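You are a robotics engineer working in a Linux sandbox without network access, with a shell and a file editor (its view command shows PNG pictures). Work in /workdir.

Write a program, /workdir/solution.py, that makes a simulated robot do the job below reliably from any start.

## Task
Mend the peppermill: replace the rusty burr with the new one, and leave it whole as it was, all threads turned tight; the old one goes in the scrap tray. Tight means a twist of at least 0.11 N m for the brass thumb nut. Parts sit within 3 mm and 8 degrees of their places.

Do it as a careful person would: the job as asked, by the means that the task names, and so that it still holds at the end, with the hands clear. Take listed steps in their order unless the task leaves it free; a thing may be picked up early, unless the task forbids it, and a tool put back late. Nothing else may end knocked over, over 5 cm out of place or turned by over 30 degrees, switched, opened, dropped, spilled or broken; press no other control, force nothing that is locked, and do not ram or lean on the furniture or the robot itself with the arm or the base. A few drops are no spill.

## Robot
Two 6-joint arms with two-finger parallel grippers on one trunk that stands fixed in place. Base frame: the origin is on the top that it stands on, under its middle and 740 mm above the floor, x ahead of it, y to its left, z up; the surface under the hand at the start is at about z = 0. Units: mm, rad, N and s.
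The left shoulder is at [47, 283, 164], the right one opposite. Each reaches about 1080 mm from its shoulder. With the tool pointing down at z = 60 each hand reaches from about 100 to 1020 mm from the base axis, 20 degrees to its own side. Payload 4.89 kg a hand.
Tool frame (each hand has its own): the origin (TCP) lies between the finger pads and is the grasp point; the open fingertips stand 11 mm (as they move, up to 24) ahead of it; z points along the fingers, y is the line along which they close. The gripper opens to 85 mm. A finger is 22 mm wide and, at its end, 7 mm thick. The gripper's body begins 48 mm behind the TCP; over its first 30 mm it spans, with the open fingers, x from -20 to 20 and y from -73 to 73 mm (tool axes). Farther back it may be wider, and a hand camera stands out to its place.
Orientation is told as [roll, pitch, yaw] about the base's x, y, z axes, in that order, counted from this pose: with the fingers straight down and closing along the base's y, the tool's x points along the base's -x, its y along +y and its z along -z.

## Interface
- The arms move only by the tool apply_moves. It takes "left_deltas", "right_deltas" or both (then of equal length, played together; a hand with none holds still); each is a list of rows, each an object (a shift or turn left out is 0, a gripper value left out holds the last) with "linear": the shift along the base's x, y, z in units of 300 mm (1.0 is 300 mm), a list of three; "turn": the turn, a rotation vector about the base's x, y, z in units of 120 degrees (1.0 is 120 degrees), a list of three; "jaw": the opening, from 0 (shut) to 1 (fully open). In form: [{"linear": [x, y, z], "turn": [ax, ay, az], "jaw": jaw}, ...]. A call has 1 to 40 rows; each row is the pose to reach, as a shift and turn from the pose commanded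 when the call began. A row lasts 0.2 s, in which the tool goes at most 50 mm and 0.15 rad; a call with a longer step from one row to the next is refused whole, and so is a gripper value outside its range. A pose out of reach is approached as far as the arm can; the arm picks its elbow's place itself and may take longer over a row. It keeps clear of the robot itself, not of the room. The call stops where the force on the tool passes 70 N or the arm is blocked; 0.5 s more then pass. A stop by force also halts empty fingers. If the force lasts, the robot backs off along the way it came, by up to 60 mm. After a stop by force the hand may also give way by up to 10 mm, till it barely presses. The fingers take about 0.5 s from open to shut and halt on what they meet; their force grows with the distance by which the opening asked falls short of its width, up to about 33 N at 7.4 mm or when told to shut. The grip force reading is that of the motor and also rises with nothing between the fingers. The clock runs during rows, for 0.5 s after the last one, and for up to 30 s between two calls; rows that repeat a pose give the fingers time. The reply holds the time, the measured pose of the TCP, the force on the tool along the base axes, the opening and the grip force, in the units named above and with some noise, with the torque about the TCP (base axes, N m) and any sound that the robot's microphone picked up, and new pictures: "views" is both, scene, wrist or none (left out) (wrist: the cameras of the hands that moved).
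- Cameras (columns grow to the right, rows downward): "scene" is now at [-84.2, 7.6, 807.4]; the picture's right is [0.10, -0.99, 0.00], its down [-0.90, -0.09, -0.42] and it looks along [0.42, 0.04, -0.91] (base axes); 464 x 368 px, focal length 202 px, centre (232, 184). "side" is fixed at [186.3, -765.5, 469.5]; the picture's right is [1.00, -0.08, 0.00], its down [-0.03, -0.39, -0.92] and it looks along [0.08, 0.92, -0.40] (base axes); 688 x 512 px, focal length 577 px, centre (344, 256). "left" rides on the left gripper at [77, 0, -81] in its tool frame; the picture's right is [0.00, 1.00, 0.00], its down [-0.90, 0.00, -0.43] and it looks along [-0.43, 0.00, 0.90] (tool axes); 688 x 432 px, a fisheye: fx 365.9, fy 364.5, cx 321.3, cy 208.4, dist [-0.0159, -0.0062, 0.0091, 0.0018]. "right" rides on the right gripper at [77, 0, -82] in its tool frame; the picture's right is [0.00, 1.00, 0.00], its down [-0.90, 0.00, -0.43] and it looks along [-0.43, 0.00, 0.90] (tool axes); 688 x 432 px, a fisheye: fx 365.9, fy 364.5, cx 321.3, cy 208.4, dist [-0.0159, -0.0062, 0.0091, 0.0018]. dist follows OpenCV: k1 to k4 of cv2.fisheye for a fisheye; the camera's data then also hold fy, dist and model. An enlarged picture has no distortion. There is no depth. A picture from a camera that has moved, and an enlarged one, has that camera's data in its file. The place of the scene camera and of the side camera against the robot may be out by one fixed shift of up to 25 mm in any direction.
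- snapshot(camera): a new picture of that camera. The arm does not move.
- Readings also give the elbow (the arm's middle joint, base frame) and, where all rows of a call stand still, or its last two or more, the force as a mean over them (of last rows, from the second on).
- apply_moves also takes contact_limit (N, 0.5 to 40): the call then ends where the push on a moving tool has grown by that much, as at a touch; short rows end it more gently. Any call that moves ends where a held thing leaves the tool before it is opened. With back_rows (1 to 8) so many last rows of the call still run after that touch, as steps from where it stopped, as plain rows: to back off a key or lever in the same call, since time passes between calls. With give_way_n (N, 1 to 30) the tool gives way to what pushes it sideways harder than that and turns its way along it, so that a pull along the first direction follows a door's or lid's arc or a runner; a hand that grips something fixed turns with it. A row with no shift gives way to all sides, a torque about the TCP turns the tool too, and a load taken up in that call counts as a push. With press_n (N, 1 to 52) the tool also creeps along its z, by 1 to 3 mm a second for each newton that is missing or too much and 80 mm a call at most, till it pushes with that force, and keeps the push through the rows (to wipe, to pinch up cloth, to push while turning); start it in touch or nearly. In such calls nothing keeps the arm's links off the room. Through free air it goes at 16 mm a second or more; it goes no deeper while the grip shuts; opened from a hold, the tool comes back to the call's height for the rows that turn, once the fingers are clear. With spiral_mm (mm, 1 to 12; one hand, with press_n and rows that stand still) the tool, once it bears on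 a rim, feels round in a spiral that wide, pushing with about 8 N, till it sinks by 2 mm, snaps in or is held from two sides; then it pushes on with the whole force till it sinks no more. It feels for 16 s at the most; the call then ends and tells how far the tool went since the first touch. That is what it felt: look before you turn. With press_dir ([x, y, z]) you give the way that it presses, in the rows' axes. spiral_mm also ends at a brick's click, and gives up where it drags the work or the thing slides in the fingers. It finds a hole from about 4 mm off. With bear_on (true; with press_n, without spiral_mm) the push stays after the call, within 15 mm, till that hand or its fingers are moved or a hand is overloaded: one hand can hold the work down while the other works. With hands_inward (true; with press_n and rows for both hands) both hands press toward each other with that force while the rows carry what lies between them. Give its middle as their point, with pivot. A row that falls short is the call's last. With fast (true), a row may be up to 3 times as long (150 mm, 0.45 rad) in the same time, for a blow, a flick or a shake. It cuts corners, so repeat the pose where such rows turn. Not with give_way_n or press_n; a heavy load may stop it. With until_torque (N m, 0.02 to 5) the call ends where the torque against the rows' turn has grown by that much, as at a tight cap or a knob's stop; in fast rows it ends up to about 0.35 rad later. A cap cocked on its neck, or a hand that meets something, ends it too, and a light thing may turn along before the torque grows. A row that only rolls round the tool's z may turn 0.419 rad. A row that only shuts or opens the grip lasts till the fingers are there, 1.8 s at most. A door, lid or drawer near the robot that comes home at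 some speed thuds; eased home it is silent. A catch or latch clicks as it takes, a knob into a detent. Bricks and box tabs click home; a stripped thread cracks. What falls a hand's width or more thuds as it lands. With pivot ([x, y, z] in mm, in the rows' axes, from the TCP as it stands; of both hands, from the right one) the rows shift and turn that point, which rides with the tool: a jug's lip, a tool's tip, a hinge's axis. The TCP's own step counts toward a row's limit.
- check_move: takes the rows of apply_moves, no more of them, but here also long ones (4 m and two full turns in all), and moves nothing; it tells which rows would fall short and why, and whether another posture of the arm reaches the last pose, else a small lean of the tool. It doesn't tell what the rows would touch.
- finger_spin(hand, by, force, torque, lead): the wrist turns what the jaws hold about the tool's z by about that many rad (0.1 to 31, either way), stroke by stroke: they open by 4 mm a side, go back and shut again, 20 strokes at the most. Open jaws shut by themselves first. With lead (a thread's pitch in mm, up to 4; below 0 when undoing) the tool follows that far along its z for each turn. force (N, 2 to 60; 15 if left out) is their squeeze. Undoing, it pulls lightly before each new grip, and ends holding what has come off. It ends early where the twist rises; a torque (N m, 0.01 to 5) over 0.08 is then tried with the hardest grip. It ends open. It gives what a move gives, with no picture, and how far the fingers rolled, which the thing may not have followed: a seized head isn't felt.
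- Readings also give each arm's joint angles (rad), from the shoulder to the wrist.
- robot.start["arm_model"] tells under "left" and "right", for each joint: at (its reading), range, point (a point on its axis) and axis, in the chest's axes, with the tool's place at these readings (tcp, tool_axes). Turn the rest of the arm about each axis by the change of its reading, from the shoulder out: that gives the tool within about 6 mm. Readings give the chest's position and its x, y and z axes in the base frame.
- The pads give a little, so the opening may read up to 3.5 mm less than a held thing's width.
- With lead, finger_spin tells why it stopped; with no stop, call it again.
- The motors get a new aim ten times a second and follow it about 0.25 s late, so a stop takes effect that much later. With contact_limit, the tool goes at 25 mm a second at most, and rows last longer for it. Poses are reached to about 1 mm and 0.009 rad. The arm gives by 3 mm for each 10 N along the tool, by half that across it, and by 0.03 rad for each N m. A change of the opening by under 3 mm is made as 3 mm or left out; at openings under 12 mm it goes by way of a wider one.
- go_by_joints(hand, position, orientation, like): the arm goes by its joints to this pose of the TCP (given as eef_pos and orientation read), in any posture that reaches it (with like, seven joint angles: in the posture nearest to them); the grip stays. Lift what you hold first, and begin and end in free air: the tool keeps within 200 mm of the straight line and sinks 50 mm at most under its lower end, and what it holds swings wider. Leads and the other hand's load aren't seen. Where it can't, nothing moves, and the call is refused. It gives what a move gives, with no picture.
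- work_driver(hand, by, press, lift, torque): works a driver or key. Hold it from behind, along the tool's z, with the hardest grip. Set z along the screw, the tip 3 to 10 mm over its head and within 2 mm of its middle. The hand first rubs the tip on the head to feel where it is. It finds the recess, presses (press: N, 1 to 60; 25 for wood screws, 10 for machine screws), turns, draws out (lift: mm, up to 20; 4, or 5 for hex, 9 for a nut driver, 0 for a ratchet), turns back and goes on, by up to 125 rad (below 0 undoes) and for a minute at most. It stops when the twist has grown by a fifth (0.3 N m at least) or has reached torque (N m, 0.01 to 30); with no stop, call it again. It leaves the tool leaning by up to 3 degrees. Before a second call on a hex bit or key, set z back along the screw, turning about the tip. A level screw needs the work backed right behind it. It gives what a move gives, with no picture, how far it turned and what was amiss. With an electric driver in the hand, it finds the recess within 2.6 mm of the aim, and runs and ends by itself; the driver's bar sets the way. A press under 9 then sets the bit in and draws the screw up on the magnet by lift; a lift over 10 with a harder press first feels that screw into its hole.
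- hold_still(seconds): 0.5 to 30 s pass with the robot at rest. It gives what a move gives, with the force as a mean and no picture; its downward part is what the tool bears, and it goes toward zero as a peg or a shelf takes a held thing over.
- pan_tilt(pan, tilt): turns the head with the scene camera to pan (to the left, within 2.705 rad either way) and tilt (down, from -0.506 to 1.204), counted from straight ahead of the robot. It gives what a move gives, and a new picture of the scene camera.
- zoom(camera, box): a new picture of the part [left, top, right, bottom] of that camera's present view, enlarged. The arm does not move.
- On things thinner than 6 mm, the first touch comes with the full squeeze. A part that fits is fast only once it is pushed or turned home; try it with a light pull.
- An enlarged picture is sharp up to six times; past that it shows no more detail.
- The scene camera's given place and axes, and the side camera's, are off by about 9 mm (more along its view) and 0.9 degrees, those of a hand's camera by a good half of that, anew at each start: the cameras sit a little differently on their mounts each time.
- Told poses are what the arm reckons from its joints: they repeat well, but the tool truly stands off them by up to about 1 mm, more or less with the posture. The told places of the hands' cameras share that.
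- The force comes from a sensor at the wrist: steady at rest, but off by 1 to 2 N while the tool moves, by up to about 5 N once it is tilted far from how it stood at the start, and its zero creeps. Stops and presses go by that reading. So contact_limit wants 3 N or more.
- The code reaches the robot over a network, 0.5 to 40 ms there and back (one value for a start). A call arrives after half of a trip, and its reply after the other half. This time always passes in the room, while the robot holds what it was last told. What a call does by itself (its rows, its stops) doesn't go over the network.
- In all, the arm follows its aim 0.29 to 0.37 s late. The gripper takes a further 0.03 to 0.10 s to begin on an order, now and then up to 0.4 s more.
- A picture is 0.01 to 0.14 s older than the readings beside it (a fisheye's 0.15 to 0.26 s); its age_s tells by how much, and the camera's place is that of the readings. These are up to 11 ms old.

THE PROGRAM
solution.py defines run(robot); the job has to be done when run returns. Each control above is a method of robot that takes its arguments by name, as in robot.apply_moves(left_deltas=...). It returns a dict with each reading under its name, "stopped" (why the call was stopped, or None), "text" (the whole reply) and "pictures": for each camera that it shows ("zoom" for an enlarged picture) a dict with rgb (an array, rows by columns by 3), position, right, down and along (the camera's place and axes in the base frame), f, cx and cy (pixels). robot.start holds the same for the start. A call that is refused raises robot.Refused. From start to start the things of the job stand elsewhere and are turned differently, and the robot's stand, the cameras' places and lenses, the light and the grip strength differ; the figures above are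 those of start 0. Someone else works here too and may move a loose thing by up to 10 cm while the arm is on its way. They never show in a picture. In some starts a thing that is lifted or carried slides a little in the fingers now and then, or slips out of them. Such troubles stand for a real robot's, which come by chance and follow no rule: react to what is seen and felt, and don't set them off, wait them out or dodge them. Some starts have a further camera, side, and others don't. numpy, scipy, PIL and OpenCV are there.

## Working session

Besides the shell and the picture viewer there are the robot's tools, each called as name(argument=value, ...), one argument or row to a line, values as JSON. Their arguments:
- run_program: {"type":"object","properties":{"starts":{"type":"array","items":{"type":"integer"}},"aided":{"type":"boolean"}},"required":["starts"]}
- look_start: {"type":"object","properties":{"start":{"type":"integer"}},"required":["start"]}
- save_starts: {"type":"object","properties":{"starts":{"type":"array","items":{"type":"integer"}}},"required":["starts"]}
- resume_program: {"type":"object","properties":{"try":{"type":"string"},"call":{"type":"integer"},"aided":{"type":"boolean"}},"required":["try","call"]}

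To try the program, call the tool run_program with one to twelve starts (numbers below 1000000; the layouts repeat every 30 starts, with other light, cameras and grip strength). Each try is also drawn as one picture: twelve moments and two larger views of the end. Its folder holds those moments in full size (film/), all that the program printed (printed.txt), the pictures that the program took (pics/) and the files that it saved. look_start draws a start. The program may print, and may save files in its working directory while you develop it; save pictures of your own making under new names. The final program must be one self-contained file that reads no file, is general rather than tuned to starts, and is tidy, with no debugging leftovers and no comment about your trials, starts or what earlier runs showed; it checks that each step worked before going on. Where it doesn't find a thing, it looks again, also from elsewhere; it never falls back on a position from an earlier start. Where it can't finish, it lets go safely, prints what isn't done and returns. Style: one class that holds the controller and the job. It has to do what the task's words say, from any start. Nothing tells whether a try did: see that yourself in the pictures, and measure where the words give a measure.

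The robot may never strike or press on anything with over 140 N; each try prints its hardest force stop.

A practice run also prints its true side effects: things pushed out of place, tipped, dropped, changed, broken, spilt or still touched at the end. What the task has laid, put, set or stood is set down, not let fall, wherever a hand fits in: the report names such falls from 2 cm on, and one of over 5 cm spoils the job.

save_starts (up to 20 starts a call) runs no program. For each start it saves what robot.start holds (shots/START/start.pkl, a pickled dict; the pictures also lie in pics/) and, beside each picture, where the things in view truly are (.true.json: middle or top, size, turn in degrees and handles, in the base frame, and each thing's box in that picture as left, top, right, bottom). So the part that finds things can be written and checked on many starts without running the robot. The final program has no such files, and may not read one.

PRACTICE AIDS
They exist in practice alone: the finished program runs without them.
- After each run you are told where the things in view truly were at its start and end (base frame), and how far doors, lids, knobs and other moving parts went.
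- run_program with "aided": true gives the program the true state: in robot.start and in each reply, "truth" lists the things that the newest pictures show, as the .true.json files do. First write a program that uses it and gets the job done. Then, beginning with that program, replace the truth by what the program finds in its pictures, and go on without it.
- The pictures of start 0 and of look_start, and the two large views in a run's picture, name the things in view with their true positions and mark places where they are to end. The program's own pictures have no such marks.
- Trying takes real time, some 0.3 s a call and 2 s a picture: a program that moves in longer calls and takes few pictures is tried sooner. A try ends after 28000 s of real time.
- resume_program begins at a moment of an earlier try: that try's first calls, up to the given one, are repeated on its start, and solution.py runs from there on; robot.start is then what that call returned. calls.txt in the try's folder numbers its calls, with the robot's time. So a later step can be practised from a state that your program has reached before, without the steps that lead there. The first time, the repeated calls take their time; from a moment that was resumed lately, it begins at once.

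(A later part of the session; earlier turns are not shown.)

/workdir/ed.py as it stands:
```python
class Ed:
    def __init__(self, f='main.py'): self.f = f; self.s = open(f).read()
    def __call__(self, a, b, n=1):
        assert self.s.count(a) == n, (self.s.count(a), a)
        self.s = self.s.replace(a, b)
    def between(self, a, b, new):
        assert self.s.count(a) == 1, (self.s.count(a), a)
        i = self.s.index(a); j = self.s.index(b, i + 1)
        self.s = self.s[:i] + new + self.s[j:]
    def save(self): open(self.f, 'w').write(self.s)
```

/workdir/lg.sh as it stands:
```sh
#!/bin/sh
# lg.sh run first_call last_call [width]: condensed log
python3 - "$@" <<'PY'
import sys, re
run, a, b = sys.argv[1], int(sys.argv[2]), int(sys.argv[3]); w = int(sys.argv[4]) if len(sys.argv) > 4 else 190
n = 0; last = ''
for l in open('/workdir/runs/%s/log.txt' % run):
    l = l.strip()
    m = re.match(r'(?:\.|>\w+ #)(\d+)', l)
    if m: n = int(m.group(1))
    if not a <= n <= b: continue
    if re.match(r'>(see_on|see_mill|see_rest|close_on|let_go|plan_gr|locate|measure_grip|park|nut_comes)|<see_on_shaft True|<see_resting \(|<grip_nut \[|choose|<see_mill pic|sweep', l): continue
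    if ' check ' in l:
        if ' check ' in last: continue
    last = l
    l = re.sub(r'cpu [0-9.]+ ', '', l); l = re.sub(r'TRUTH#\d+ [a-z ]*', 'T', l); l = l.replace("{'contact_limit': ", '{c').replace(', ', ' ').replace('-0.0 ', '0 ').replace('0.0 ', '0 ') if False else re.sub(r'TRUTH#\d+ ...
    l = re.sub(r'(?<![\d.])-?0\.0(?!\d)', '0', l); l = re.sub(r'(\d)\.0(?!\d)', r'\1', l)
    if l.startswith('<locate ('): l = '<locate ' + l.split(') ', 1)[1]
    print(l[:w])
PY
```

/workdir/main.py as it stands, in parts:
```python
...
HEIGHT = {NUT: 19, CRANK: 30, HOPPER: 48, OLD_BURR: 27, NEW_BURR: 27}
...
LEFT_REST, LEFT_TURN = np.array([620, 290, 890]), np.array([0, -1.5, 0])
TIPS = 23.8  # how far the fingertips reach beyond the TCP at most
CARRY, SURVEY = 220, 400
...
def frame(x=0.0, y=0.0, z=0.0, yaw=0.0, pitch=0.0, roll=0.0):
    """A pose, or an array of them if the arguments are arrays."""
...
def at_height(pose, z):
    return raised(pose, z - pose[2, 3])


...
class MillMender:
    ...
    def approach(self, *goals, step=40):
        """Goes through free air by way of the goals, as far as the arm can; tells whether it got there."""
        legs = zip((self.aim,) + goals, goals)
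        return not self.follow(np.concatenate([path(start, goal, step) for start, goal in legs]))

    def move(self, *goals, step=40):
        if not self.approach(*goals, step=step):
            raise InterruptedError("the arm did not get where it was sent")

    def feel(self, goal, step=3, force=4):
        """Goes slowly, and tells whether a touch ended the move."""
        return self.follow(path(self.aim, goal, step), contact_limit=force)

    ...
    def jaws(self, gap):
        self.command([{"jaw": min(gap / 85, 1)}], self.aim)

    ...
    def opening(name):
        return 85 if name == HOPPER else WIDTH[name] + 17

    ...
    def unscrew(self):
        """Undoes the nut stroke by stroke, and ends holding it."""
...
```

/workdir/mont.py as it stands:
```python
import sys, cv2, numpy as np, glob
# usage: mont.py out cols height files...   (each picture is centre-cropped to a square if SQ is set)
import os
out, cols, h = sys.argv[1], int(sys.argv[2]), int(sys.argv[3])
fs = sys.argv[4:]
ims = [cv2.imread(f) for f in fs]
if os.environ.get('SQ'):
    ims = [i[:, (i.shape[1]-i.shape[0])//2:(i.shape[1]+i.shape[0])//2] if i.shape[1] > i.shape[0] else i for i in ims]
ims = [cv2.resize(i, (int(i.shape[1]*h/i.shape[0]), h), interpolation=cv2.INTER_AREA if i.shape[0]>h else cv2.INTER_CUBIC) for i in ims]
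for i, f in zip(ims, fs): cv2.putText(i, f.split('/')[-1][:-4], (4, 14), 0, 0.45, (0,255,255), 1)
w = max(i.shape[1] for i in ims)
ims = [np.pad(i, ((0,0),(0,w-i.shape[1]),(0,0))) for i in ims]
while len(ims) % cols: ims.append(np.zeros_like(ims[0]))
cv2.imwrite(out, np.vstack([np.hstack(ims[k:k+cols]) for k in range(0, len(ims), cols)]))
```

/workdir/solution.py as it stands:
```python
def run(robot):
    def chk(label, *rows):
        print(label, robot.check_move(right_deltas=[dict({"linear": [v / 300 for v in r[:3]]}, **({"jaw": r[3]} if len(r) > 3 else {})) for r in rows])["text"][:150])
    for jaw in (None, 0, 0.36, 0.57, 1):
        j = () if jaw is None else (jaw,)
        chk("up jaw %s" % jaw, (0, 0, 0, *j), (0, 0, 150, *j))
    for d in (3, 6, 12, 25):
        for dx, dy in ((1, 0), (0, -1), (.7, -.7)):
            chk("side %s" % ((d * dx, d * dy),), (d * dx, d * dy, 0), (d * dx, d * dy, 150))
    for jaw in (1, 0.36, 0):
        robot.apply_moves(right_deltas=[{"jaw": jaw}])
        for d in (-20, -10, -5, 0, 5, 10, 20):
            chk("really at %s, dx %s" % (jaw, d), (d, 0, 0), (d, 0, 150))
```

```bash
cd /workdir && python3 mont.py v/a.png 2 432 runs/045_start106/pics/{149,195,246}_right.png runs/045_start106/pics/254_zoom.png
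```

```text
(no output)
```

View /workdir/v/a.png

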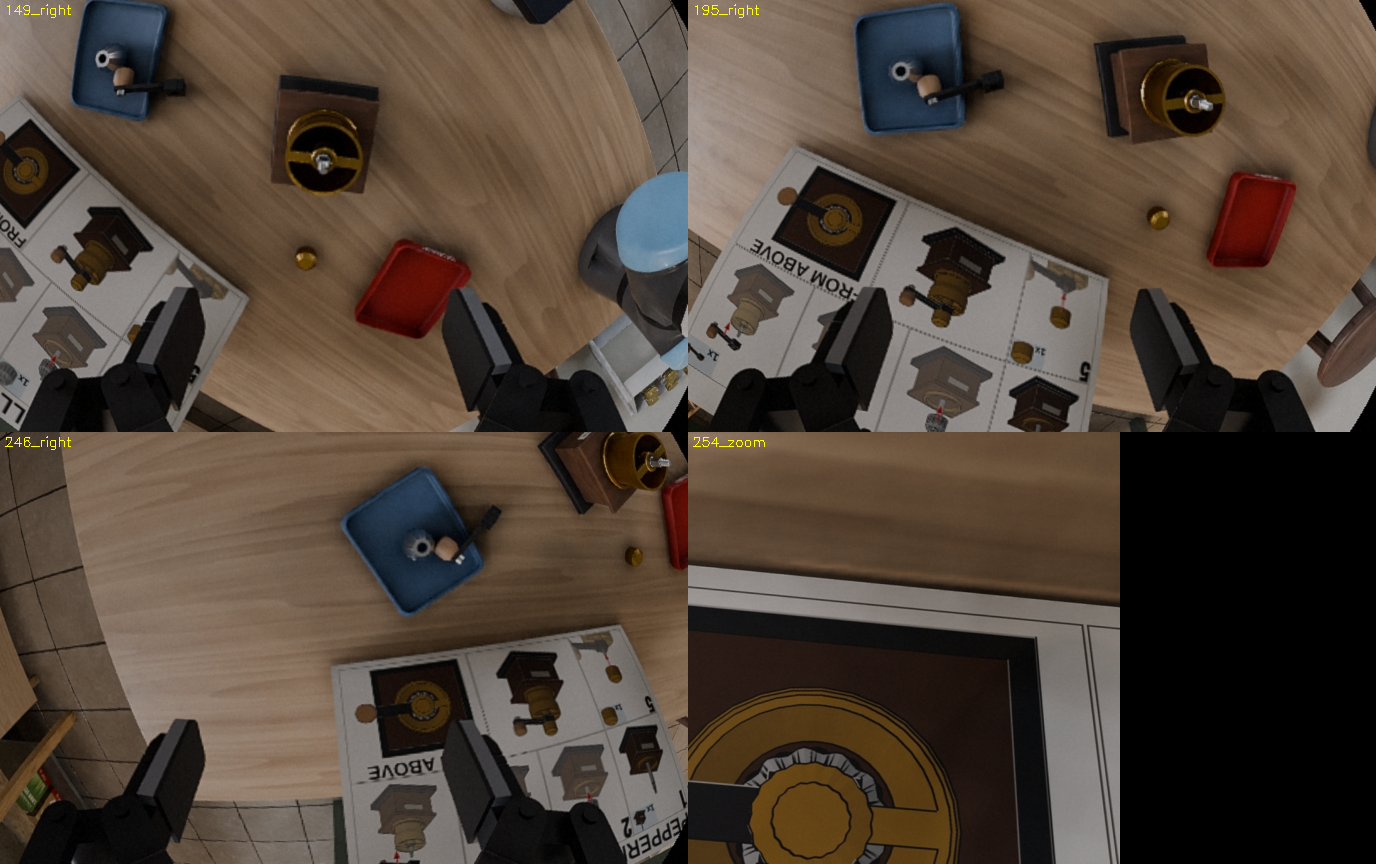

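```bash
cd /workdir && cat x_drop.py; cat mkres.py; python3 slips.py 045; ./lg.sh 045_start84 140 330 | grep -E "see_mill|mill body|RAISED|<search|<scan" | cut -c1-170 | awk 'NR<40'
```

```text
class Dropper(MillMender):
    rng = None; drops = 0; just = None
    def travel(self, goal):
        if self.held:
            if self.rng is None: self.rng = np.random.default_rng(int(abs(self.things[MILL][0, 3]) * 1000) + SEED)
            r = self.rng
            if self.drops < MAXDROPS and is_upright(self.grip) and self.just != self.held and r.random() < (PDROP if self.held in (CRANK, HOPPER) else PDROP / 3):
                self.drops += 1; self.just = self.held
                up, over, _ = self.route(goal)
                poses = np.concatenate([path(self.aim, up), path(up, over)])
                k = int(r.integers(max(len(poses) - len(path(up, over)) - 1, 0), len(poses)))
                tilt = r.random() < PTILT
                if tilt:
                    k = len(poses) - 1 if self.on_shaft_before() else max(len(poses) - len(path(up, over)) - 1, 0)
                    self.follow(poses[:k + 1])
                    lean = self.aim @ frame(pitch=r.uniform(0.8, 1.25))
                    lean = at_height(lean, r.uniform(100, 150))
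                    if self.is_clear(path(self.aim, lean), 85, 15) and self.can_reach(lean): self.move(lean)
                    self.state = self.robot.apply_moves(right_deltas=[{'jaw': 1}])
                else:
                    if k > 6: self.follow(poses[:k - 5]); poses = poses[k - 5:]; k = 5
                    poses = poses[:k + 3]
                    rows = self.rows(poses)
                    for w in rows[k:]: w['jaw'] = 1
                    self.state = self.robot.apply_moves(right_deltas=rows); self.aim = self.hand
                _log('DROP', self.held, 'tilt' if tilt else 'plain', _p(self.hand))
                self.check_grip(True)
            self.just = None if self.just != self.held else self.just
        super().travel(goal)
    def on_shaft_before(self):
        return norm((self.aim - self.things[MILL])[:2, 3]) < 30
MillMender = Dropper
SEED, MAXDROPS, PDROP, PTILT = 3, 2, 0.6, 0.7
"""mkres.py run call 'code': solution.py that resumes with the job's state at that call."""
import sys, pickle, base64, lzma
from replay import job_at
run, call, code = sys.argv[1], int(sys.argv[2]), sys.argv[3]
import os
cache = '/tmp/state_%s_%d.pkl' % (run, call)
if not os.path.exists(cache):
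    job, S = job_at(run, call)
    st = {k: getattr(job, k) for k in 'aim camera_on_hand mount table_colour things lost held grip held_width'.split()}
    st['lens'] = {k: v for k, v in job.lens.items() if k not in ('image',)}
    st['overview'] = []
    pickle.dump(st, open(cache, 'wb'))
blob = base64.b64encode(open(cache, 'rb').read()).decode()
open('solution.py', 'w').write(open('main.py').read() + open('debug.py').read() + '''

import base64 as _b64
class Resumed(MillMender):
    def __init__(self, robot):
        self.robot = robot; self.state = robot.hold_still(seconds=0.5)
        self.__dict__.update(_pickle.loads(_b64.b64decode(%r))); self.aim = self.hand
    def run(self):
        %s
MillMender = Resumed
''' % (blob, code))
045_start102 105 crank hand [330, -78, 200] mill [395, 34] | [373, 11, 203] tilt 5 -> [352, -111, 11] tilt 90
045_start106 107 crank hand [278, -9, 217] mill [279, -9] | [299, -33, 128] tilt 5 -> [369, -178, 15] tilt 120
045_start108 137 hopper hand [394, -78, 146] mill [393, -78] | [393, -79, 89] tilt 0 -> [393, -78, 89] tilt 0
045_start82 149 rusty burr hand [201, 95, 233] mill [164, 48] | [164, 47, 154] tilt 0 -> [165, 48, 79] tilt 0
045_start84 151 rusty burr hand [216, -21, 146] mill [216, -22] | [216, -21, 79] tilt 0 -> [216, -22, 79] tilt 0
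045_start84 164 rusty burr hand [215, -22, 129] mill [215, -22] | [216, -22, 79] tilt 0 -> [216, -22, 79] tilt 0
045_start84 372 thumb nut hand [180, 83, 221] mill [215, -22] | [140, 130, 49] tilt 0 -> [189, 121, 13] tilt 90
match pic#142 mill body [(216.5 -21.1 0 | 94.6 0 0) 0.746]
<pick RAISED InterruptedError('the rusty burr slipped out of the fingers')
<search None T[216 -22] yaw -103 tilt 0 z [65 92] | est (216.3 -21.1 64.7 | 94.6 -0.2 -1.1) err [0.3 0.9]
match pic#160 mill body [(215.5 -21 -0.1 | 93.4 0 0) 0.338]
match pic#160 mill body [(215.4 -20.9 -0.1 | 74.4 0 0) 0.460]
match pic#160 mill body [(215.5 -21.2 0 | 80.1 0 0) 0.734]
match pic#160 mill body [(215.5 -21.2 0 | 80.1 0 0) 0.763]
match pic#160 mill body [(215.4 -20.9 -0.1 | 82.8 0 0) 0.483]
match pic#160 mill body [(215.5 -21 -0.1 | 88.4 0 0) 0.374]
match pic#160 mill body [(215.5 -21 -0.1 | 93.4 0 0) 0.338]
match pic#160 mill body [(215.4 -21 -0.1 | 97.7 0 0) 0.372]
match pic#160 mill body [(215.4 -20.9 -0.1 | 104 0 0) 0.333]
match pic#160 mill body [(215.4 -21.1 0 | 108.4 0 0) 0.308]
match pic#160 mill body [(215.4 -20.9 -0.1 | 112.4 0 0) 0.357]
match pic#160 mill body [(215.5 -21 -0.1 | 118 0 0) 0.326]
<pick RAISED InterruptedError('the rusty burr slipped out of the fingers')
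<search None T[216 -22] yaw -97 tilt 0 z [65 92] | est (215.3 -21.2 66.3 | 80.1 -0.7 -0.7) err [-0.7 0.8]
match pic#173 mill body [(214.7 -21.7 0.1 | 80.2 0 0) 0.795]
match pic#236 mill body [(214.8 -21.8 0 | 80.2 0 0) 0.733]
match pic#257 mill body [(214.7 -21.4 0 | 80.2 0 0) 0.818]
match pic#273 mill body [(214.8 -21.5 0 | 80.2 0 0) 0.737]
match pic#291 mill body [(214.5 -21.9 -0.1 | 80.1 0 0) 0.736]
match pic#309 mill body [(214.7 -21.6 -0.1 | 80.2 0 0) 0.810]
match pic#326 mill body [(214.6 -21.8 -0.1 | 80.3 0 0) 0.719]
match pic#331 mill body [(214.5 -21.9 -0.2 | 80.3 0 0) 0.707]
```

```bash
cd /workdir && python3 - <<'EOF'
from ed import Ed
rep = Ed()
rep('''    def settle(self, goal''', '''    def rise(self):
        """Lifts the empty hand; where the robot itself is in the way, edges toward the middle of the table."""
        for _ in range(5):
            if self.aim[2, 3] > CARRY - 25 or self.approach(at_height(self.aim, CARRY)):
                return
            inward = TABLE_MIDDLE - self.aim[:2, 3]
            self.feel(frame(*8 * inward / norm(inward)) @ self.aim)
        raise InterruptedError("the arm is hemmed in")

    def settle(self, goal''')
rep('LEFT_REST, LEFT_TURN =', 'TABLE_MIDDLE = np.array([330, 0])\nLEFT_REST, LEFT_TURN =')
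rep('''            return self.unscrew()
        grasp,''', '''            return self.unscrew()
        self.jaws(self.opening(name))
        self.rise()
        grasp,''')
rep('''+ TIPS + 14
        self.jaws(self.opening(name))
''', '''+ TIPS + 14
''')
rep('''        self.jaws(85)
        if norm(last''', '''        self.jaws(85)
        self.rise()
        if norm(last''')
rep('''        self.jaws(self.gap + 17)
''', '''        self.jaws(self.gap + 17)
        self.rise()
''')
rep('self.move(self.aim @ frame(z=HEIGHT[name] + 12), step=15)', 'self.approach(self.aim @ frame(z=HEIGHT[name] + 12), step=15)')
rep.save()
EOF
python3 mkres.py 045_start106 108 'self.take_overview(230); [(self.look_from(369, -178, 290), self.travel(frame(369, -178, z, neutral_yaw(frame(369, -178)) + t)), self.zoom(HOPPER, frame(369, -178), 25)) for z, t in ((290, 0), (120, 0), (120, 1.5), (120, -1.5))]'
```

```text
the crank slipped out of the fingers; trying again
replay ended (109, 'apply_moves')
```

resume_program(
  try="045_start106",
  call=108,
  aided=true,
)

```text
start 106: the program ran to its end; ended at 238 s after 29 calls; force stops 0; side effects: none; picture: runs/047_start106/film.png
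truly, at the start (base frame, mm): peppermill body middle [280.0, -9.0, 69.0], turned -51.0 degrees; new burr middle [380.0, -233.0, 19.0], turned -61.0 degrees; brass hopper middle [280.0, -9.0, 89.0], turned -51.0 degrees; mill crank middle [299.0, -33.0, 130.0], turned -51.0 degrees; brass thumb nut middle [280.0, -9.0, 137.0], turned -51.0 degrees; rusty burr middle [280.0, -9.0, 79.0], turned -51.0 degrees; mill scrap top [340.0, 219.0, 4.0], turned -67.0 degrees; peppermill leaflet middle [603.0, -122.0, 133.0], turned -88.0 degrees; blue spares tray middle [380.0, -233.0, 6.0], turned -61.0 degrees; scrap tray middle [340.0, 219.0, 11.0], turned -67.0 degrees
truly, at the end (base frame, mm): peppermill body middle [279.0, -9.0, 69.0], turned -51.0 degrees; new burr middle [379.0, -233.0, 19.0], turned -61.0 degrees; brass hopper middle [279.0, -8.0, 89.0], turned -51.0 degrees; mill crank middle [369.0, -178.0, 15.0], turned -48.0 degrees; brass thumb nut middle [401.0, 89.0, 10.0], turned -6.0 degrees; rusty burr middle [280.0, -9.0, 79.0], turned -51.0 degrees; mill scrap top [340.0, 219.0, 4.0], turned -67.0 degrees; blue spares tray middle [380.0, -233.0, 6.0], turned -61.0 degrees; peppermill leaflet middle [603.0, -122.0, 133.0], turned -88.0 degrees; scrap tray middle [340.0, 219.0, 11.0], turned -67.0 degrees
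```

```bash
cd /workdir && ls && wc -l main.py && sed -n 1,420p main.py
```

```text
aided.py
aided2.py
aided3.py
base.py
debug.py
dims.pkl
draw.py
ds
ds.py
dsl.py
e1.py
e10.py
e11.py
e12.py
e13.py
e2.py
e3.py
e4.py
e5.py
e6.py
e7.py
e8.py
e9.py
ed.py
fit.py
lg.sh
main.py
mk.sh
mkds.py
mkres.py
model.py
mont.py
off.py
pic.py
pics
replay.py
runs
shots
slips.py
solution.py
start0
summ.py
summd.py
t1.py
t10.py
t11.py
t12.py
t13.py
t14.py
t15.py
t16.py
t16b.py
t17.py
t18.py
t2.py
t3.py
t4.py
t5.py
t6.py
t7.py
t8.py
t9.py
tab.py
v
x2.py
x_caps.py
x_drop.py
x_tip.py
x_torque.py
1352 main.py
"""Mend the peppermill with the right arm and its wrist camera.

Things are found by fitting their outlines to pictures. Poses are 4x4 matrices in the base frame
(mm, rad). A part's origin is the middle of its foot; the crank's arm points along its -x. The hand's
frame is the base frame's when the fingers point down: z runs to the wrist, the camera is at -x.

A setback that another attempt may cure raises InterruptedError; RuntimeError ends the job.
"""
import cv2
import numpy as np
from numpy.linalg import inv, norm
from scipy.spatial.transform import Rotation

MILL, NUT, CRANK, HOPPER = "mill body", "thumb nut", "crank", "hopper"
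OLD_BURR, NEW_BURR = "rusty burr", "new burr"
SCRAP, SPARES, LEAFLET = "scrap tray", "spares tray", "leaflet"

# Per part: width in the jaws, height, foot's height on the mill, fingertips' height above the foot.
WIDTH = {NUT: 24.5, CRANK: 20, HOPPER: 58, OLD_BURR: 31, NEW_BURR: 31}
HEIGHT = {NUT: 19, CRANK: 30, HOPPER: 48, OLD_BURR: 27, NEW_BURR: 27}
SEAT = {NUT: 127, CRANK: 115, HOPPER: 65, OLD_BURR: 65, NEW_BURR: 65}
TIPS_ABOVE_FOOT = {NUT: 3.2, CRANK: 3.2, HOPPER: 18, OLD_BURR: 6.5, NEW_BURR: 5}
# Where a fallen part is pinched, and the pitches and rolls at which a part may come to rest.
PINCH = {NUT: (0, 0, 13), CRANK: (-60, 0, 25), HOPPER: (0, 0, 30), OLD_BURR: (0, 0, 13), NEW_BURR: (0, 0, 13)}
HUB = 0, 0, 6
BURR_RESTS = (0, 0), (1.57, 0), (2.15, 0), (np.pi, 0)
CRANK_RESTS = (0, 0), (-0.1, 1.22), (-0.1, -1.22), (0, 1.57), (0, -1.57), (0.27, np.pi)
RESTS = {NUT: ((0, 0), (1.57, 0), (np.pi, 0)), HOPPER: ((0, 0), (1.45, 0), (np.pi, 0)),
         CRANK: CRANK_RESTS, OLD_BURR: BURR_RESTS, NEW_BURR: BURR_RESTS}
RING_TOP, STUD_TOP, NUT_LOOSE, PITCH = 70.5, 137, 133, 1.0
TRAY_FLOOR = {SCRAP: 4, SPARES: 5}
TRAY_RIM = {SCRAP: 22, SPARES: 12}
TIGHT_AIM, TIGHT_ENOUGH = 0.22, 0.15  # N m; the job asks for 0.11

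ARM_AXIS, WRIST_OFFSET, LEANING_REACH = np.array([60.0, -420.0]), 127, 800
WRIST_BEHIND_TCP, WRIST_LINK, WRIST_RADIUS = 242, 100, 55
ROBOT_FEET = (((60, -420), 210), ((60, 380), 180), ((0, 0), 110))  # places, and radii out of reach
TABLE_MIDDLE = np.array([330, 0])
LEFT_REST, LEFT_TURN = np.array([620, 290, 890]), np.array([0, -1.5, 0])
TIPS = 23.8  # how far the fingertips reach beyond the TCP at most
CARRY, SURVEY = 220, 400
STROKE = 5.7
LEANS = 0, 0.2, 0.35, 0.5, -0.2, -0.35
TWELFTHS = np.array([0, -1, 1, -2, 2, -3, 3, -4, 4, -5, 5, 6]) * np.pi / 6
BETWEEN_FLUTES = TWELFTHS - np.pi / 12  # a burr has twelve, and twists if it is gripped on a ridge

# An outline point counts always, or only as the silhouette of a top or a bottom face.
ALWAYS, TOP, BOTTOM = 0, -1, 1


def frame(x=0.0, y=0.0, z=0.0, yaw=0.0, pitch=0.0, roll=0.0):
    """A pose, or an array of them if the arguments are arrays."""
    values = np.stack(np.broadcast_arrays(x, y, z, yaw, pitch, roll), -1).astype(float)
    flat = values.reshape(-1, 6)
    poses = np.tile(np.eye(4), (len(flat), 1, 1))
    poses[:, :3, :3] = Rotation.from_euler("ZYX", flat[:, 3:]).as_matrix()
    poses[:, :3, 3] = flat[:, :3]
    return poses.reshape(values.shape[:-1] + (4, 4))


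def place(pose, points):
    return points @ np.swapaxes(pose[..., :3, :3], -1, -2) + pose[..., None, :3, 3]


def raised(pose, by):
    return frame(z=by) @ pose


def at_height(pose, z):
    return raised(pose, z - pose[2, 3])


def heading(pose):
    return np.arctan2(-pose[0, 1], pose[1, 1])


def is_upright(pose):
    return pose[2, 2] > 0.8


def has_heading(name, pose):
    """Whether it shows which way a part in this pose is turned."""
    return name == CRANK or (-0.8 < pose[2, 2] and (name == HOPPER or not is_upright(pose)))


def wrap(angle):
    return (angle + np.pi) % (2 * np.pi) - np.pi


def facing(pose, other):
    """The pose, turned by half a turn if that brings its heading nearer to the other's."""
    return pose @ frame(yaw=np.pi * (np.cos(heading(pose) - heading(other)) < 0))


def span(reach, step):
    count = round(reach / step)
    return np.arange(-count, count + 1) * step


def grid(*axes):
    return np.stack(np.meshgrid(*axes, indexing="ij"), -1).reshape(-1, len(axes))


def neutral_yaw(pose):
    """The hand's yaw at this place when the wrist is in the middle of its range."""
    dx, dy = pose[:2, 3] - ARM_AXIS
    return np.arctan2(dy, dx) - np.arcsin(min(1, WRIST_OFFSET / np.hypot(dx, dy)))


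def wrist_joints(hand):
    """The middles of the wrist's three housings at this pose of the hand."""
    last = hand @ frame(z=WRIST_BEHIND_TCP)
    left = frame(yaw=neutral_yaw(last))[:3, 1]
    back = np.cross(hand[:3, 2], left)
    middle = last[:3, 3] + WRIST_LINK * back / norm(back)
    return [last[:3, 3], middle, middle - WRIST_OFFSET * left]


def path(start, goal, step=40):
    """Poses from start to goal, turning the way that the wrist allows."""
    ends = []
    for pose in (start, goal):
        yaw, pitch, roll = Rotation.from_matrix(pose[:3, :3]).as_euler("ZYX")
        middle = neutral_yaw(pose)
        ends.append(np.r_[pose[:3, 3], middle + wrap(yaw - middle), pitch, roll])
    change = ends[1] - ends[0]
    count = int(np.ceil(max(norm(change[:3]) / step, abs(change[3:]).sum() / 0.13, 1)))
    return frame(*np.linspace(*ends, count + 1)[1:].T)


def row(shift, turn):
    return {"linear": list(np.divide(shift, 300)), "turn": list(np.divide(turn, np.radians(120)))}


def circle(radius, z, count, kind=ALWAYS, x=0):
    """Outline points, each a place, a tangent and a kind."""
    angle = (np.arange(count) + 0.5) * 2 * np.pi / count
    c, s, ones = np.cos(angle), np.sin(angle), np.ones(count)
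    return np.c_[x + radius * c, radius * s, z * ones, -s, c, 0 * ones, kind * ones]


def line(start, end, count, kind=ALWAYS):
    along = np.subtract(end, start)
    points = start + np.outer((np.arange(count) + 0.5) / count, along)
    return np.c_[points, np.tile([*along / norm(along), kind], (count, 1))]


def strip(x0, x1, half, z, count, kind=ALWAYS):
    return np.r_[line((x0, -half, z), (x1, -half, z), count, kind),
                 line((x1, half, z), (x0, half, z), count, kind)]


def square(half, z, count, kind=ALWAYS):
    return np.r_[strip(-half, half, half, z, count, kind),
                 line((half, -half, z), (half, half, z), count, kind),
                 line((-half, half, z), (-half, -half, z), count, kind)]


def box(x0, x1, y0, y1, z0, z1):
    return "box", x0, x1, y0, y1, z0, z1


def block(half, z0, z1):
    return box(-half, half, -half, half, z0, z1)


def cone(r0, r1, z0, z1, x=0):
    return "cone", r0, r1, x, 0, z0, z1


def tray(name):
    rim = TRAY_RIM[name]
    return [box(-55, -50, -65, 65, 0, rim), box(50, 55, -65, 65, 0, rim),
            box(-55, 55, -65, -60, 0, rim), box(-55, 55, 60, 65, 0, rim)]


def fingers(gap):
    half = gap / 2
    return [box(-11, 11, half, half + 8, -TIPS, 14), box(-11, 11, -half - 8, -half, -TIPS, 14),
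            box(-17, 17, half + 2, half + 30, 10, 48), box(-17, 17, -half - 30, -half - 2, 10, 48)]


def within(points, solids, margin):
    """Which points lie in the solids, these grown by the margin."""
    x, y, z = np.moveaxis(points, -1, 0)
    hit = np.zeros(x.shape, bool)
    for kind, a, b, c, d, z0, z1 in solids:
        if kind == "box":
            across = [np.maximum(a - x, x - b), np.maximum(c - y, y - d)]
        else:
            across = [np.hypot(x - c, y - d) - a - (b - a) * np.clip((z - z0) / (z1 - z0), 0, 1)]
        beyond = np.array(across + [np.maximum(z0 - z, z - z1)])
        hit |= (norm(np.maximum(beyond, 0), axis=0) if margin > 0 else beyond.max(0)) < margin
    return hit


def flanks(solids, eye):
    """The lines along which a view from the side grazes the solids."""
    lines = []
    for kind, a, b, c, d, z0, z1 in solids:
        if kind == "box":
            ends = [((x, y, z0), (x, y, z1)) for x in (a, b) for y in (c, d)]
        else:
            dx, dy = eye[0] - c, eye[1] - d
            sides = np.arctan2(dy, dx) + np.array([-1, 1]) * np.arccos(min(a / np.hypot(dx, dy), 1))
            ends = [place(frame(c, d, 0, side), np.array([[a, 0, z0], [b, 0, z1]])) for side in sides]
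        lines += [line(start, end, int(z1 - z0) // 2 + 2) for start, end in ends]
    return np.vstack(lines)


def fill(boxes):
    """Points spread through the boxes, a finger's thickness or so apart."""
    return np.vstack([grid(*(np.linspace(low, high, int((high - low) / 12) + 2)
                             for low, high in zip(solid[1::2], solid[2::2]))) for solid in boxes])


def sample(image, pixels):
    flat = pixels.reshape(-1, 2).astype(np.float32)
    rows = np.resize(flat, (len(flat) // 1024 + 1, 1024, 2))
    values = cv2.remap(image, rows, None, cv2.INTER_LINEAR, borderMode=cv2.BORDER_REPLICATE)
    return values.reshape(-1, *image.shape[2:])[:len(flat)].reshape(pixels.shape[:-1] + image.shape[2:])


BURR_OUTLINE = np.r_[circle(5.22, 27, 32), circle(8.99, 27, 40), circle(15.2, 0, 36, BOTTOM)]
OUTLINE = {
    MILL: np.r_[square(43, 63.6, 20, TOP), square(43.25, 62.4, 20, BOTTOM), square(49.8, 8.2, 14, TOP),
                square(50.3, 0.5, 14, BOTTOM), circle(26.6, RING_TOP, 48), circle(31.1, RING_TOP, 48, TOP)],
    HOPPER: np.r_[circle(28.86, 48, 64), circle(26.28, 48, 64), circle(25.5, 0, 36, BOTTOM),
                  strip(11, 25, 4.1, 47.1, 10), strip(-25, -11, 4.1, 47.1, 10),
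                  circle(5.6, 47.9, 16), circle(9.57, 47.9, 24, TOP)],
    NUT: np.r_[circle(7.97, 19, 40), circle(12.58, 15.14, 48), circle(12.35, 0, 48, BOTTOM)],
    CRANK: np.r_[square(9.82, 12, 10, TOP), square(9.71, 0.2, 10, BOTTOM), square(3.73, 12, 5),
                 strip(-56, -12, 6, 9.6, 20, TOP), strip(-56, -12, 6, 6.5, 20, BOTTOM),
                 circle(10.84, 27.76, 36, TOP, -60.1), circle(10.95, 16.45, 36, BOTTOM, -60.1)],
    OLD_BURR: BURR_OUTLINE,
    NEW_BURR: BURR_OUTLINE,
    LEAFLET: np.r_[line((0, -210, 1), (0, 210, 1), 40), line((0, 210, 1), (138, 210, 264), 30),
                   line((0, -210, 1), (138, -210, 264), 30)],
}
FALLEN_BURR = np.r_[circle(5.22, 27, 20), circle(8.99, 27, 30), circle(15.3, 0, 40), circle(5.25, 0, 24),
                    circle(15.9, 17, 16, TOP)]
FALLEN_OUTLINE = {
    NUT: np.r_[circle(7.97, 19, 24), circle(12.58, 15.14, 30, TOP), circle(12.45, 0, 40), circle(3.7, 0, 24)],
    HOPPER: np.r_[circle(28.7, 47.6, 48), circle(26.28, 48, 30), circle(25.6, 0.9, 48), circle(17.3, 0, 48)],
    CRANK: np.r_[square(9.82, 12, 8, TOP), square(9.71, 0.2, 8, BOTTOM), square(3.73, 0, 4),
                 strip(-56, -12, 5.5, 10.6, 20, TOP), strip(-56, -12, 5.5, 5.3, 20, BOTTOM),
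                 circle(4.5, 0.3, 12, x=-60), circle(9.5, 29.8, 20, TOP, -60)],
    OLD_BURR: FALLEN_BURR,
    NEW_BURR: FALLEN_BURR,
}
BURR_SOLIDS = [cone(15.85, 15.85, 0, 17), cone(15.85, 9.1, 17, 27)]
SOLIDS = {
    MILL: [block(50, 0, 8), block(38, 8, 62), block(43, 61.5, 64), cone(5, 5, 64, 127), cone(3, 3, 127, STUD_TOP)],
    HOPPER: [cone(25.8, 25.8, 0, 22), cone(25.8, 29, 22, 32.5), cone(29, 29, 32.5, 47.4)],
    NUT: [cone(12.6, 12.6, 0, 15), cone(12.6, 8, 15, 19)],
    CRANK: [block(10, 0, 12), box(-68, -10, -6, 6, 6.3, 10),
            cone(11, 11, 15.8, 28.2, -60), cone(4.5, 4.5, 0.3, 6, -60)],
    OLD_BURR: BURR_SOLIDS,
    NEW_BURR: BURR_SOLIDS,
    SCRAP: tray(SCRAP),
    SPARES: tray(SPARES),
    LEAFLET: [box(max(z / 2 - 2, 0), 400, -210, 210, z, z + 38) for z in range(0, 265, 38)],
}
GRIPPER_BODY = [box(-20, 20, -73, 73, 48, 78), box(-45, 45, -45, 45, 78, 190), box(-100, -45, -30, 30, 60, 110)]

# Points that show a part's colour when it stands and when it has fallen.
FACE = {NUT: circle(4, 19, 12), HOPPER: circle(27.6, 48, 24), CRANK: line((-40, 0, 9.6), (-16, 0, 9.6), 12),
        OLD_BURR: circle(7.1, 27, 12), NEW_BURR: circle(7.1, 27, 12)}
CORE = {NUT: circle(8, 3, 12), HOPPER: np.r_[circle(23.5, 4, 24), circle(26, 44, 24)],
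        CRANK: line((-40, 0, 8), (-16, 0, 8), 12), OLD_BURR: circle(9, 3, 12), NEW_BURR: circle(9, 3, 12)}
# The bounds of a thing's red and blue, as log ratios to its green, less those of the table.
BRASS = (-0.15, 0.45), (-3, -0.35)
COLOUR = {NUT: BRASS, HOPPER: BRASS, CRANK: ((-0.5, 0.05), (0, 0.7)),
          OLD_BURR: ((0.08, 0.6), (-0.5, 0.15)), NEW_BURR: ((-0.4, 0.05), (-0.05, 0.5)),
          SCRAP: ((0.65, 3), (-1, 0.5)), SPARES: ((-1, -0.32), (0.28, 1))}


def showing(name, pose, eye, blockers=()):
    """The points of a thing's outline that show from the eye, past its own and the blockers' solids."""
    outline, local_eye = OUTLINE[name], place(inv(pose), eye)[0]
    if not is_upright(pose):
        outline = np.r_[FALLEN_OUTLINE[name], flanks(SOLIDS[name], local_eye)]
    sight = (local_eye - outline[:, :3]) / norm(local_eye - outline[:, :3], axis=1, keepdims=True)
    outward = sight[:, 0] * outline[:, 4] - sight[:, 1] * outline[:, 3]
    keep = (outward * np.sign(sight[:, 2]) * outline[:, 6] >= 0) & (abs((sight * outline[:, 3:6]).sum(1)) < 0.85)
    rays = place(pose, outline[keep, None, :3] + sight[keep, None] * np.arange(1, 170, 1.5)[:, None])
    hidden = np.zeros(len(rays), bool)
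    for where, solids in [(pose, SOLIDS[name]), *blockers]:
        hidden |= within(place(inv(where), rays), solids, -0.7).any(1)
    return outline[keep][~hidden]


def bounds(name, pose):
    """The lowest and the highest corner of the box round a part."""
    points = place(pose, FALLEN_OUTLINE[name][:, :3])
    return points.min(0), points.max(0)


def lying(name, turn):
    """The pose of a part, turned so, that lies on the floor with its middle over the origin."""
    low, high = bounds(name, turn)
    return frame(*-(low + high)[:2] / 2, -low[2]) @ turn


def ways_to_lie(name, yaw):
    poses = []
    for pitch, roll in RESTS[name]:
        rest = frame(yaw=yaw, pitch=pitch, roll=roll)
        count = (48 if name == CRANK else 18) if has_heading(name, rest) else 1
        poses += [turn @ lying(name, rest) for turn in frame(yaw=np.arange(count) * 2 * np.pi / count)]
    return poses


def is_capsized(name, pose):
    """Whether it is the crank on its back, which is taken by its hub and tipped over its knob."""
    return name == CRANK and pose[2, 2] < -0.55


def footing(name, pose):
    """A level frame on the floor under the place where a part is to be pinched."""
    if is_upright(pose):
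        return frame(*pose[:3, 3], heading(pose))
    x, y, _ = place(pose, np.array(HUB if is_capsized(name, pose) else PINCH[name]))[0]
    yaw = heading(pose) if pose[2, 2] < -0.8 else np.arctan2(pose[1, 2], pose[0, 2])
    return frame(x, y, bounds(name, pose)[0][2], yaw)


def righting(name, grip):
    """The lean of the hand that brings a part in this grip nearer to upright."""
    if is_capsized(name, grip) and norm(grip[:2, 3]) < 25 and abs(grip[0, 0]) > 0.7:
        return frame(pitch=1.35 if grip[0, 0] < 0 else -1.1)
    if abs(grip[1, 2]) > 0.4:
        return frame()
    return frame(pitch=np.clip(-np.arctan2(grip[0, 2], grip[2, 2]), -0.5, 1.0))


class MillMender:
    def __init__(self, robot):
        self.robot = robot
        self.state = robot.start
        self.aim = self.hand
        self.lens = self.view(robot.start["pictures"]["right"])
        self.camera_on_hand = inv(self.hand) @ self.lens["camera"]
        self.mount = np.eye(4)
        self.table_colour = None
        self.overview = []
        self.things = {}
        self.lost = {}
        self.shunned = list(ROBOT_FEET)
        self.held = None
        self.grip = None
        self.held_width = None

    # The arm

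    @property
    def hand(self):
        return frame(*self.state["right_eef_pos"], *self.state["right_orientation"][::-1])

    @property
    def gap(self):
        return self.state["right_finger_gap"]

    def rows(self, poses):
        turns = Rotation.from_matrix(poses[:, :3, :3] @ self.aim[:3, :3].T).as_rotvec()
        for before, turn in zip(turns, turns[1:]):
            if norm(turn - before) > np.pi:
                turn -= 2 * np.pi * turn / norm(turn)
        return [row((pose - self.aim)[:3, 3], turn) for pose, turn in zip(poses, turns)]

    def command(self, rows, goal, **options):
        """Plays the rows, and tells whether they were stopped or fell short of the goal."""
        self.state = self.robot.apply_moves(right_deltas=rows, **options)
        stopped, error = self.state["stopped"] or "", self.hand - goal
        ended_early = bool(stopped) or norm(error[:3, 3]) > 5 or norm(error[:3, :3]) > 0.08
        self.aim = self.hand if ended_early or "press_n" in options else goal
        self.check_grip("left the tool" in stopped)
        return ended_early

    def rest(self):
        self.state = self.robot.hold_still(seconds=0.6)
        self.check_grip(False)

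    def check_grip(self, gone):
        if self.held and (gone or self.gap < 0.6 * self.held_width):
            name, self.held = self.held, None
            self.lost[name] = self.hand @ self.grip
            raise InterruptedError(f"the {name} slipped out of the fingers")

    def follow(self, poses, **options):
        for first in range(0, len(poses), 22):
            part = poses[first:first + 22]
            if self.command(self.rows(part), part[-1], **options):
                return True
        return False

    def approach(self, *goals, step=40):
        """Goes through free air by way of the goals, as far as the arm can; tells whether it got there."""
        legs = zip((self.aim,) + goals, goals)
        return not self.follow(np.concatenate([path(start, goal, step) for start, goal in legs]))

    def move(self, *goals, step=40):
        if not self.approach(*goals, step=step):
            raise InterruptedError("the arm did not get where it was sent")

    def feel(self, goal, step=3, force=4):
        """Goes slowly, and tells whether a touch ended the move."""
        return self.follow(path(self.aim, goal, step), contact_limit=force)

    def lower(self, goal):
        """Goes down slowly where nothing should be in the way, and backs off if something is."""
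        start = self.aim
        if self.feel(goal, step=8, force=6):
            self.move(start, step=20)
            raise InterruptedError("the hand was stopped on its way down")

    def rise(self):
        """Lifts the empty hand; where the robot itself is in the way, edges toward the middle of the table."""
        for _ in range(5):
            if self.aim[2, 3] > CARRY - 25 or self.approach(at_height(self.aim, CARRY)):
```

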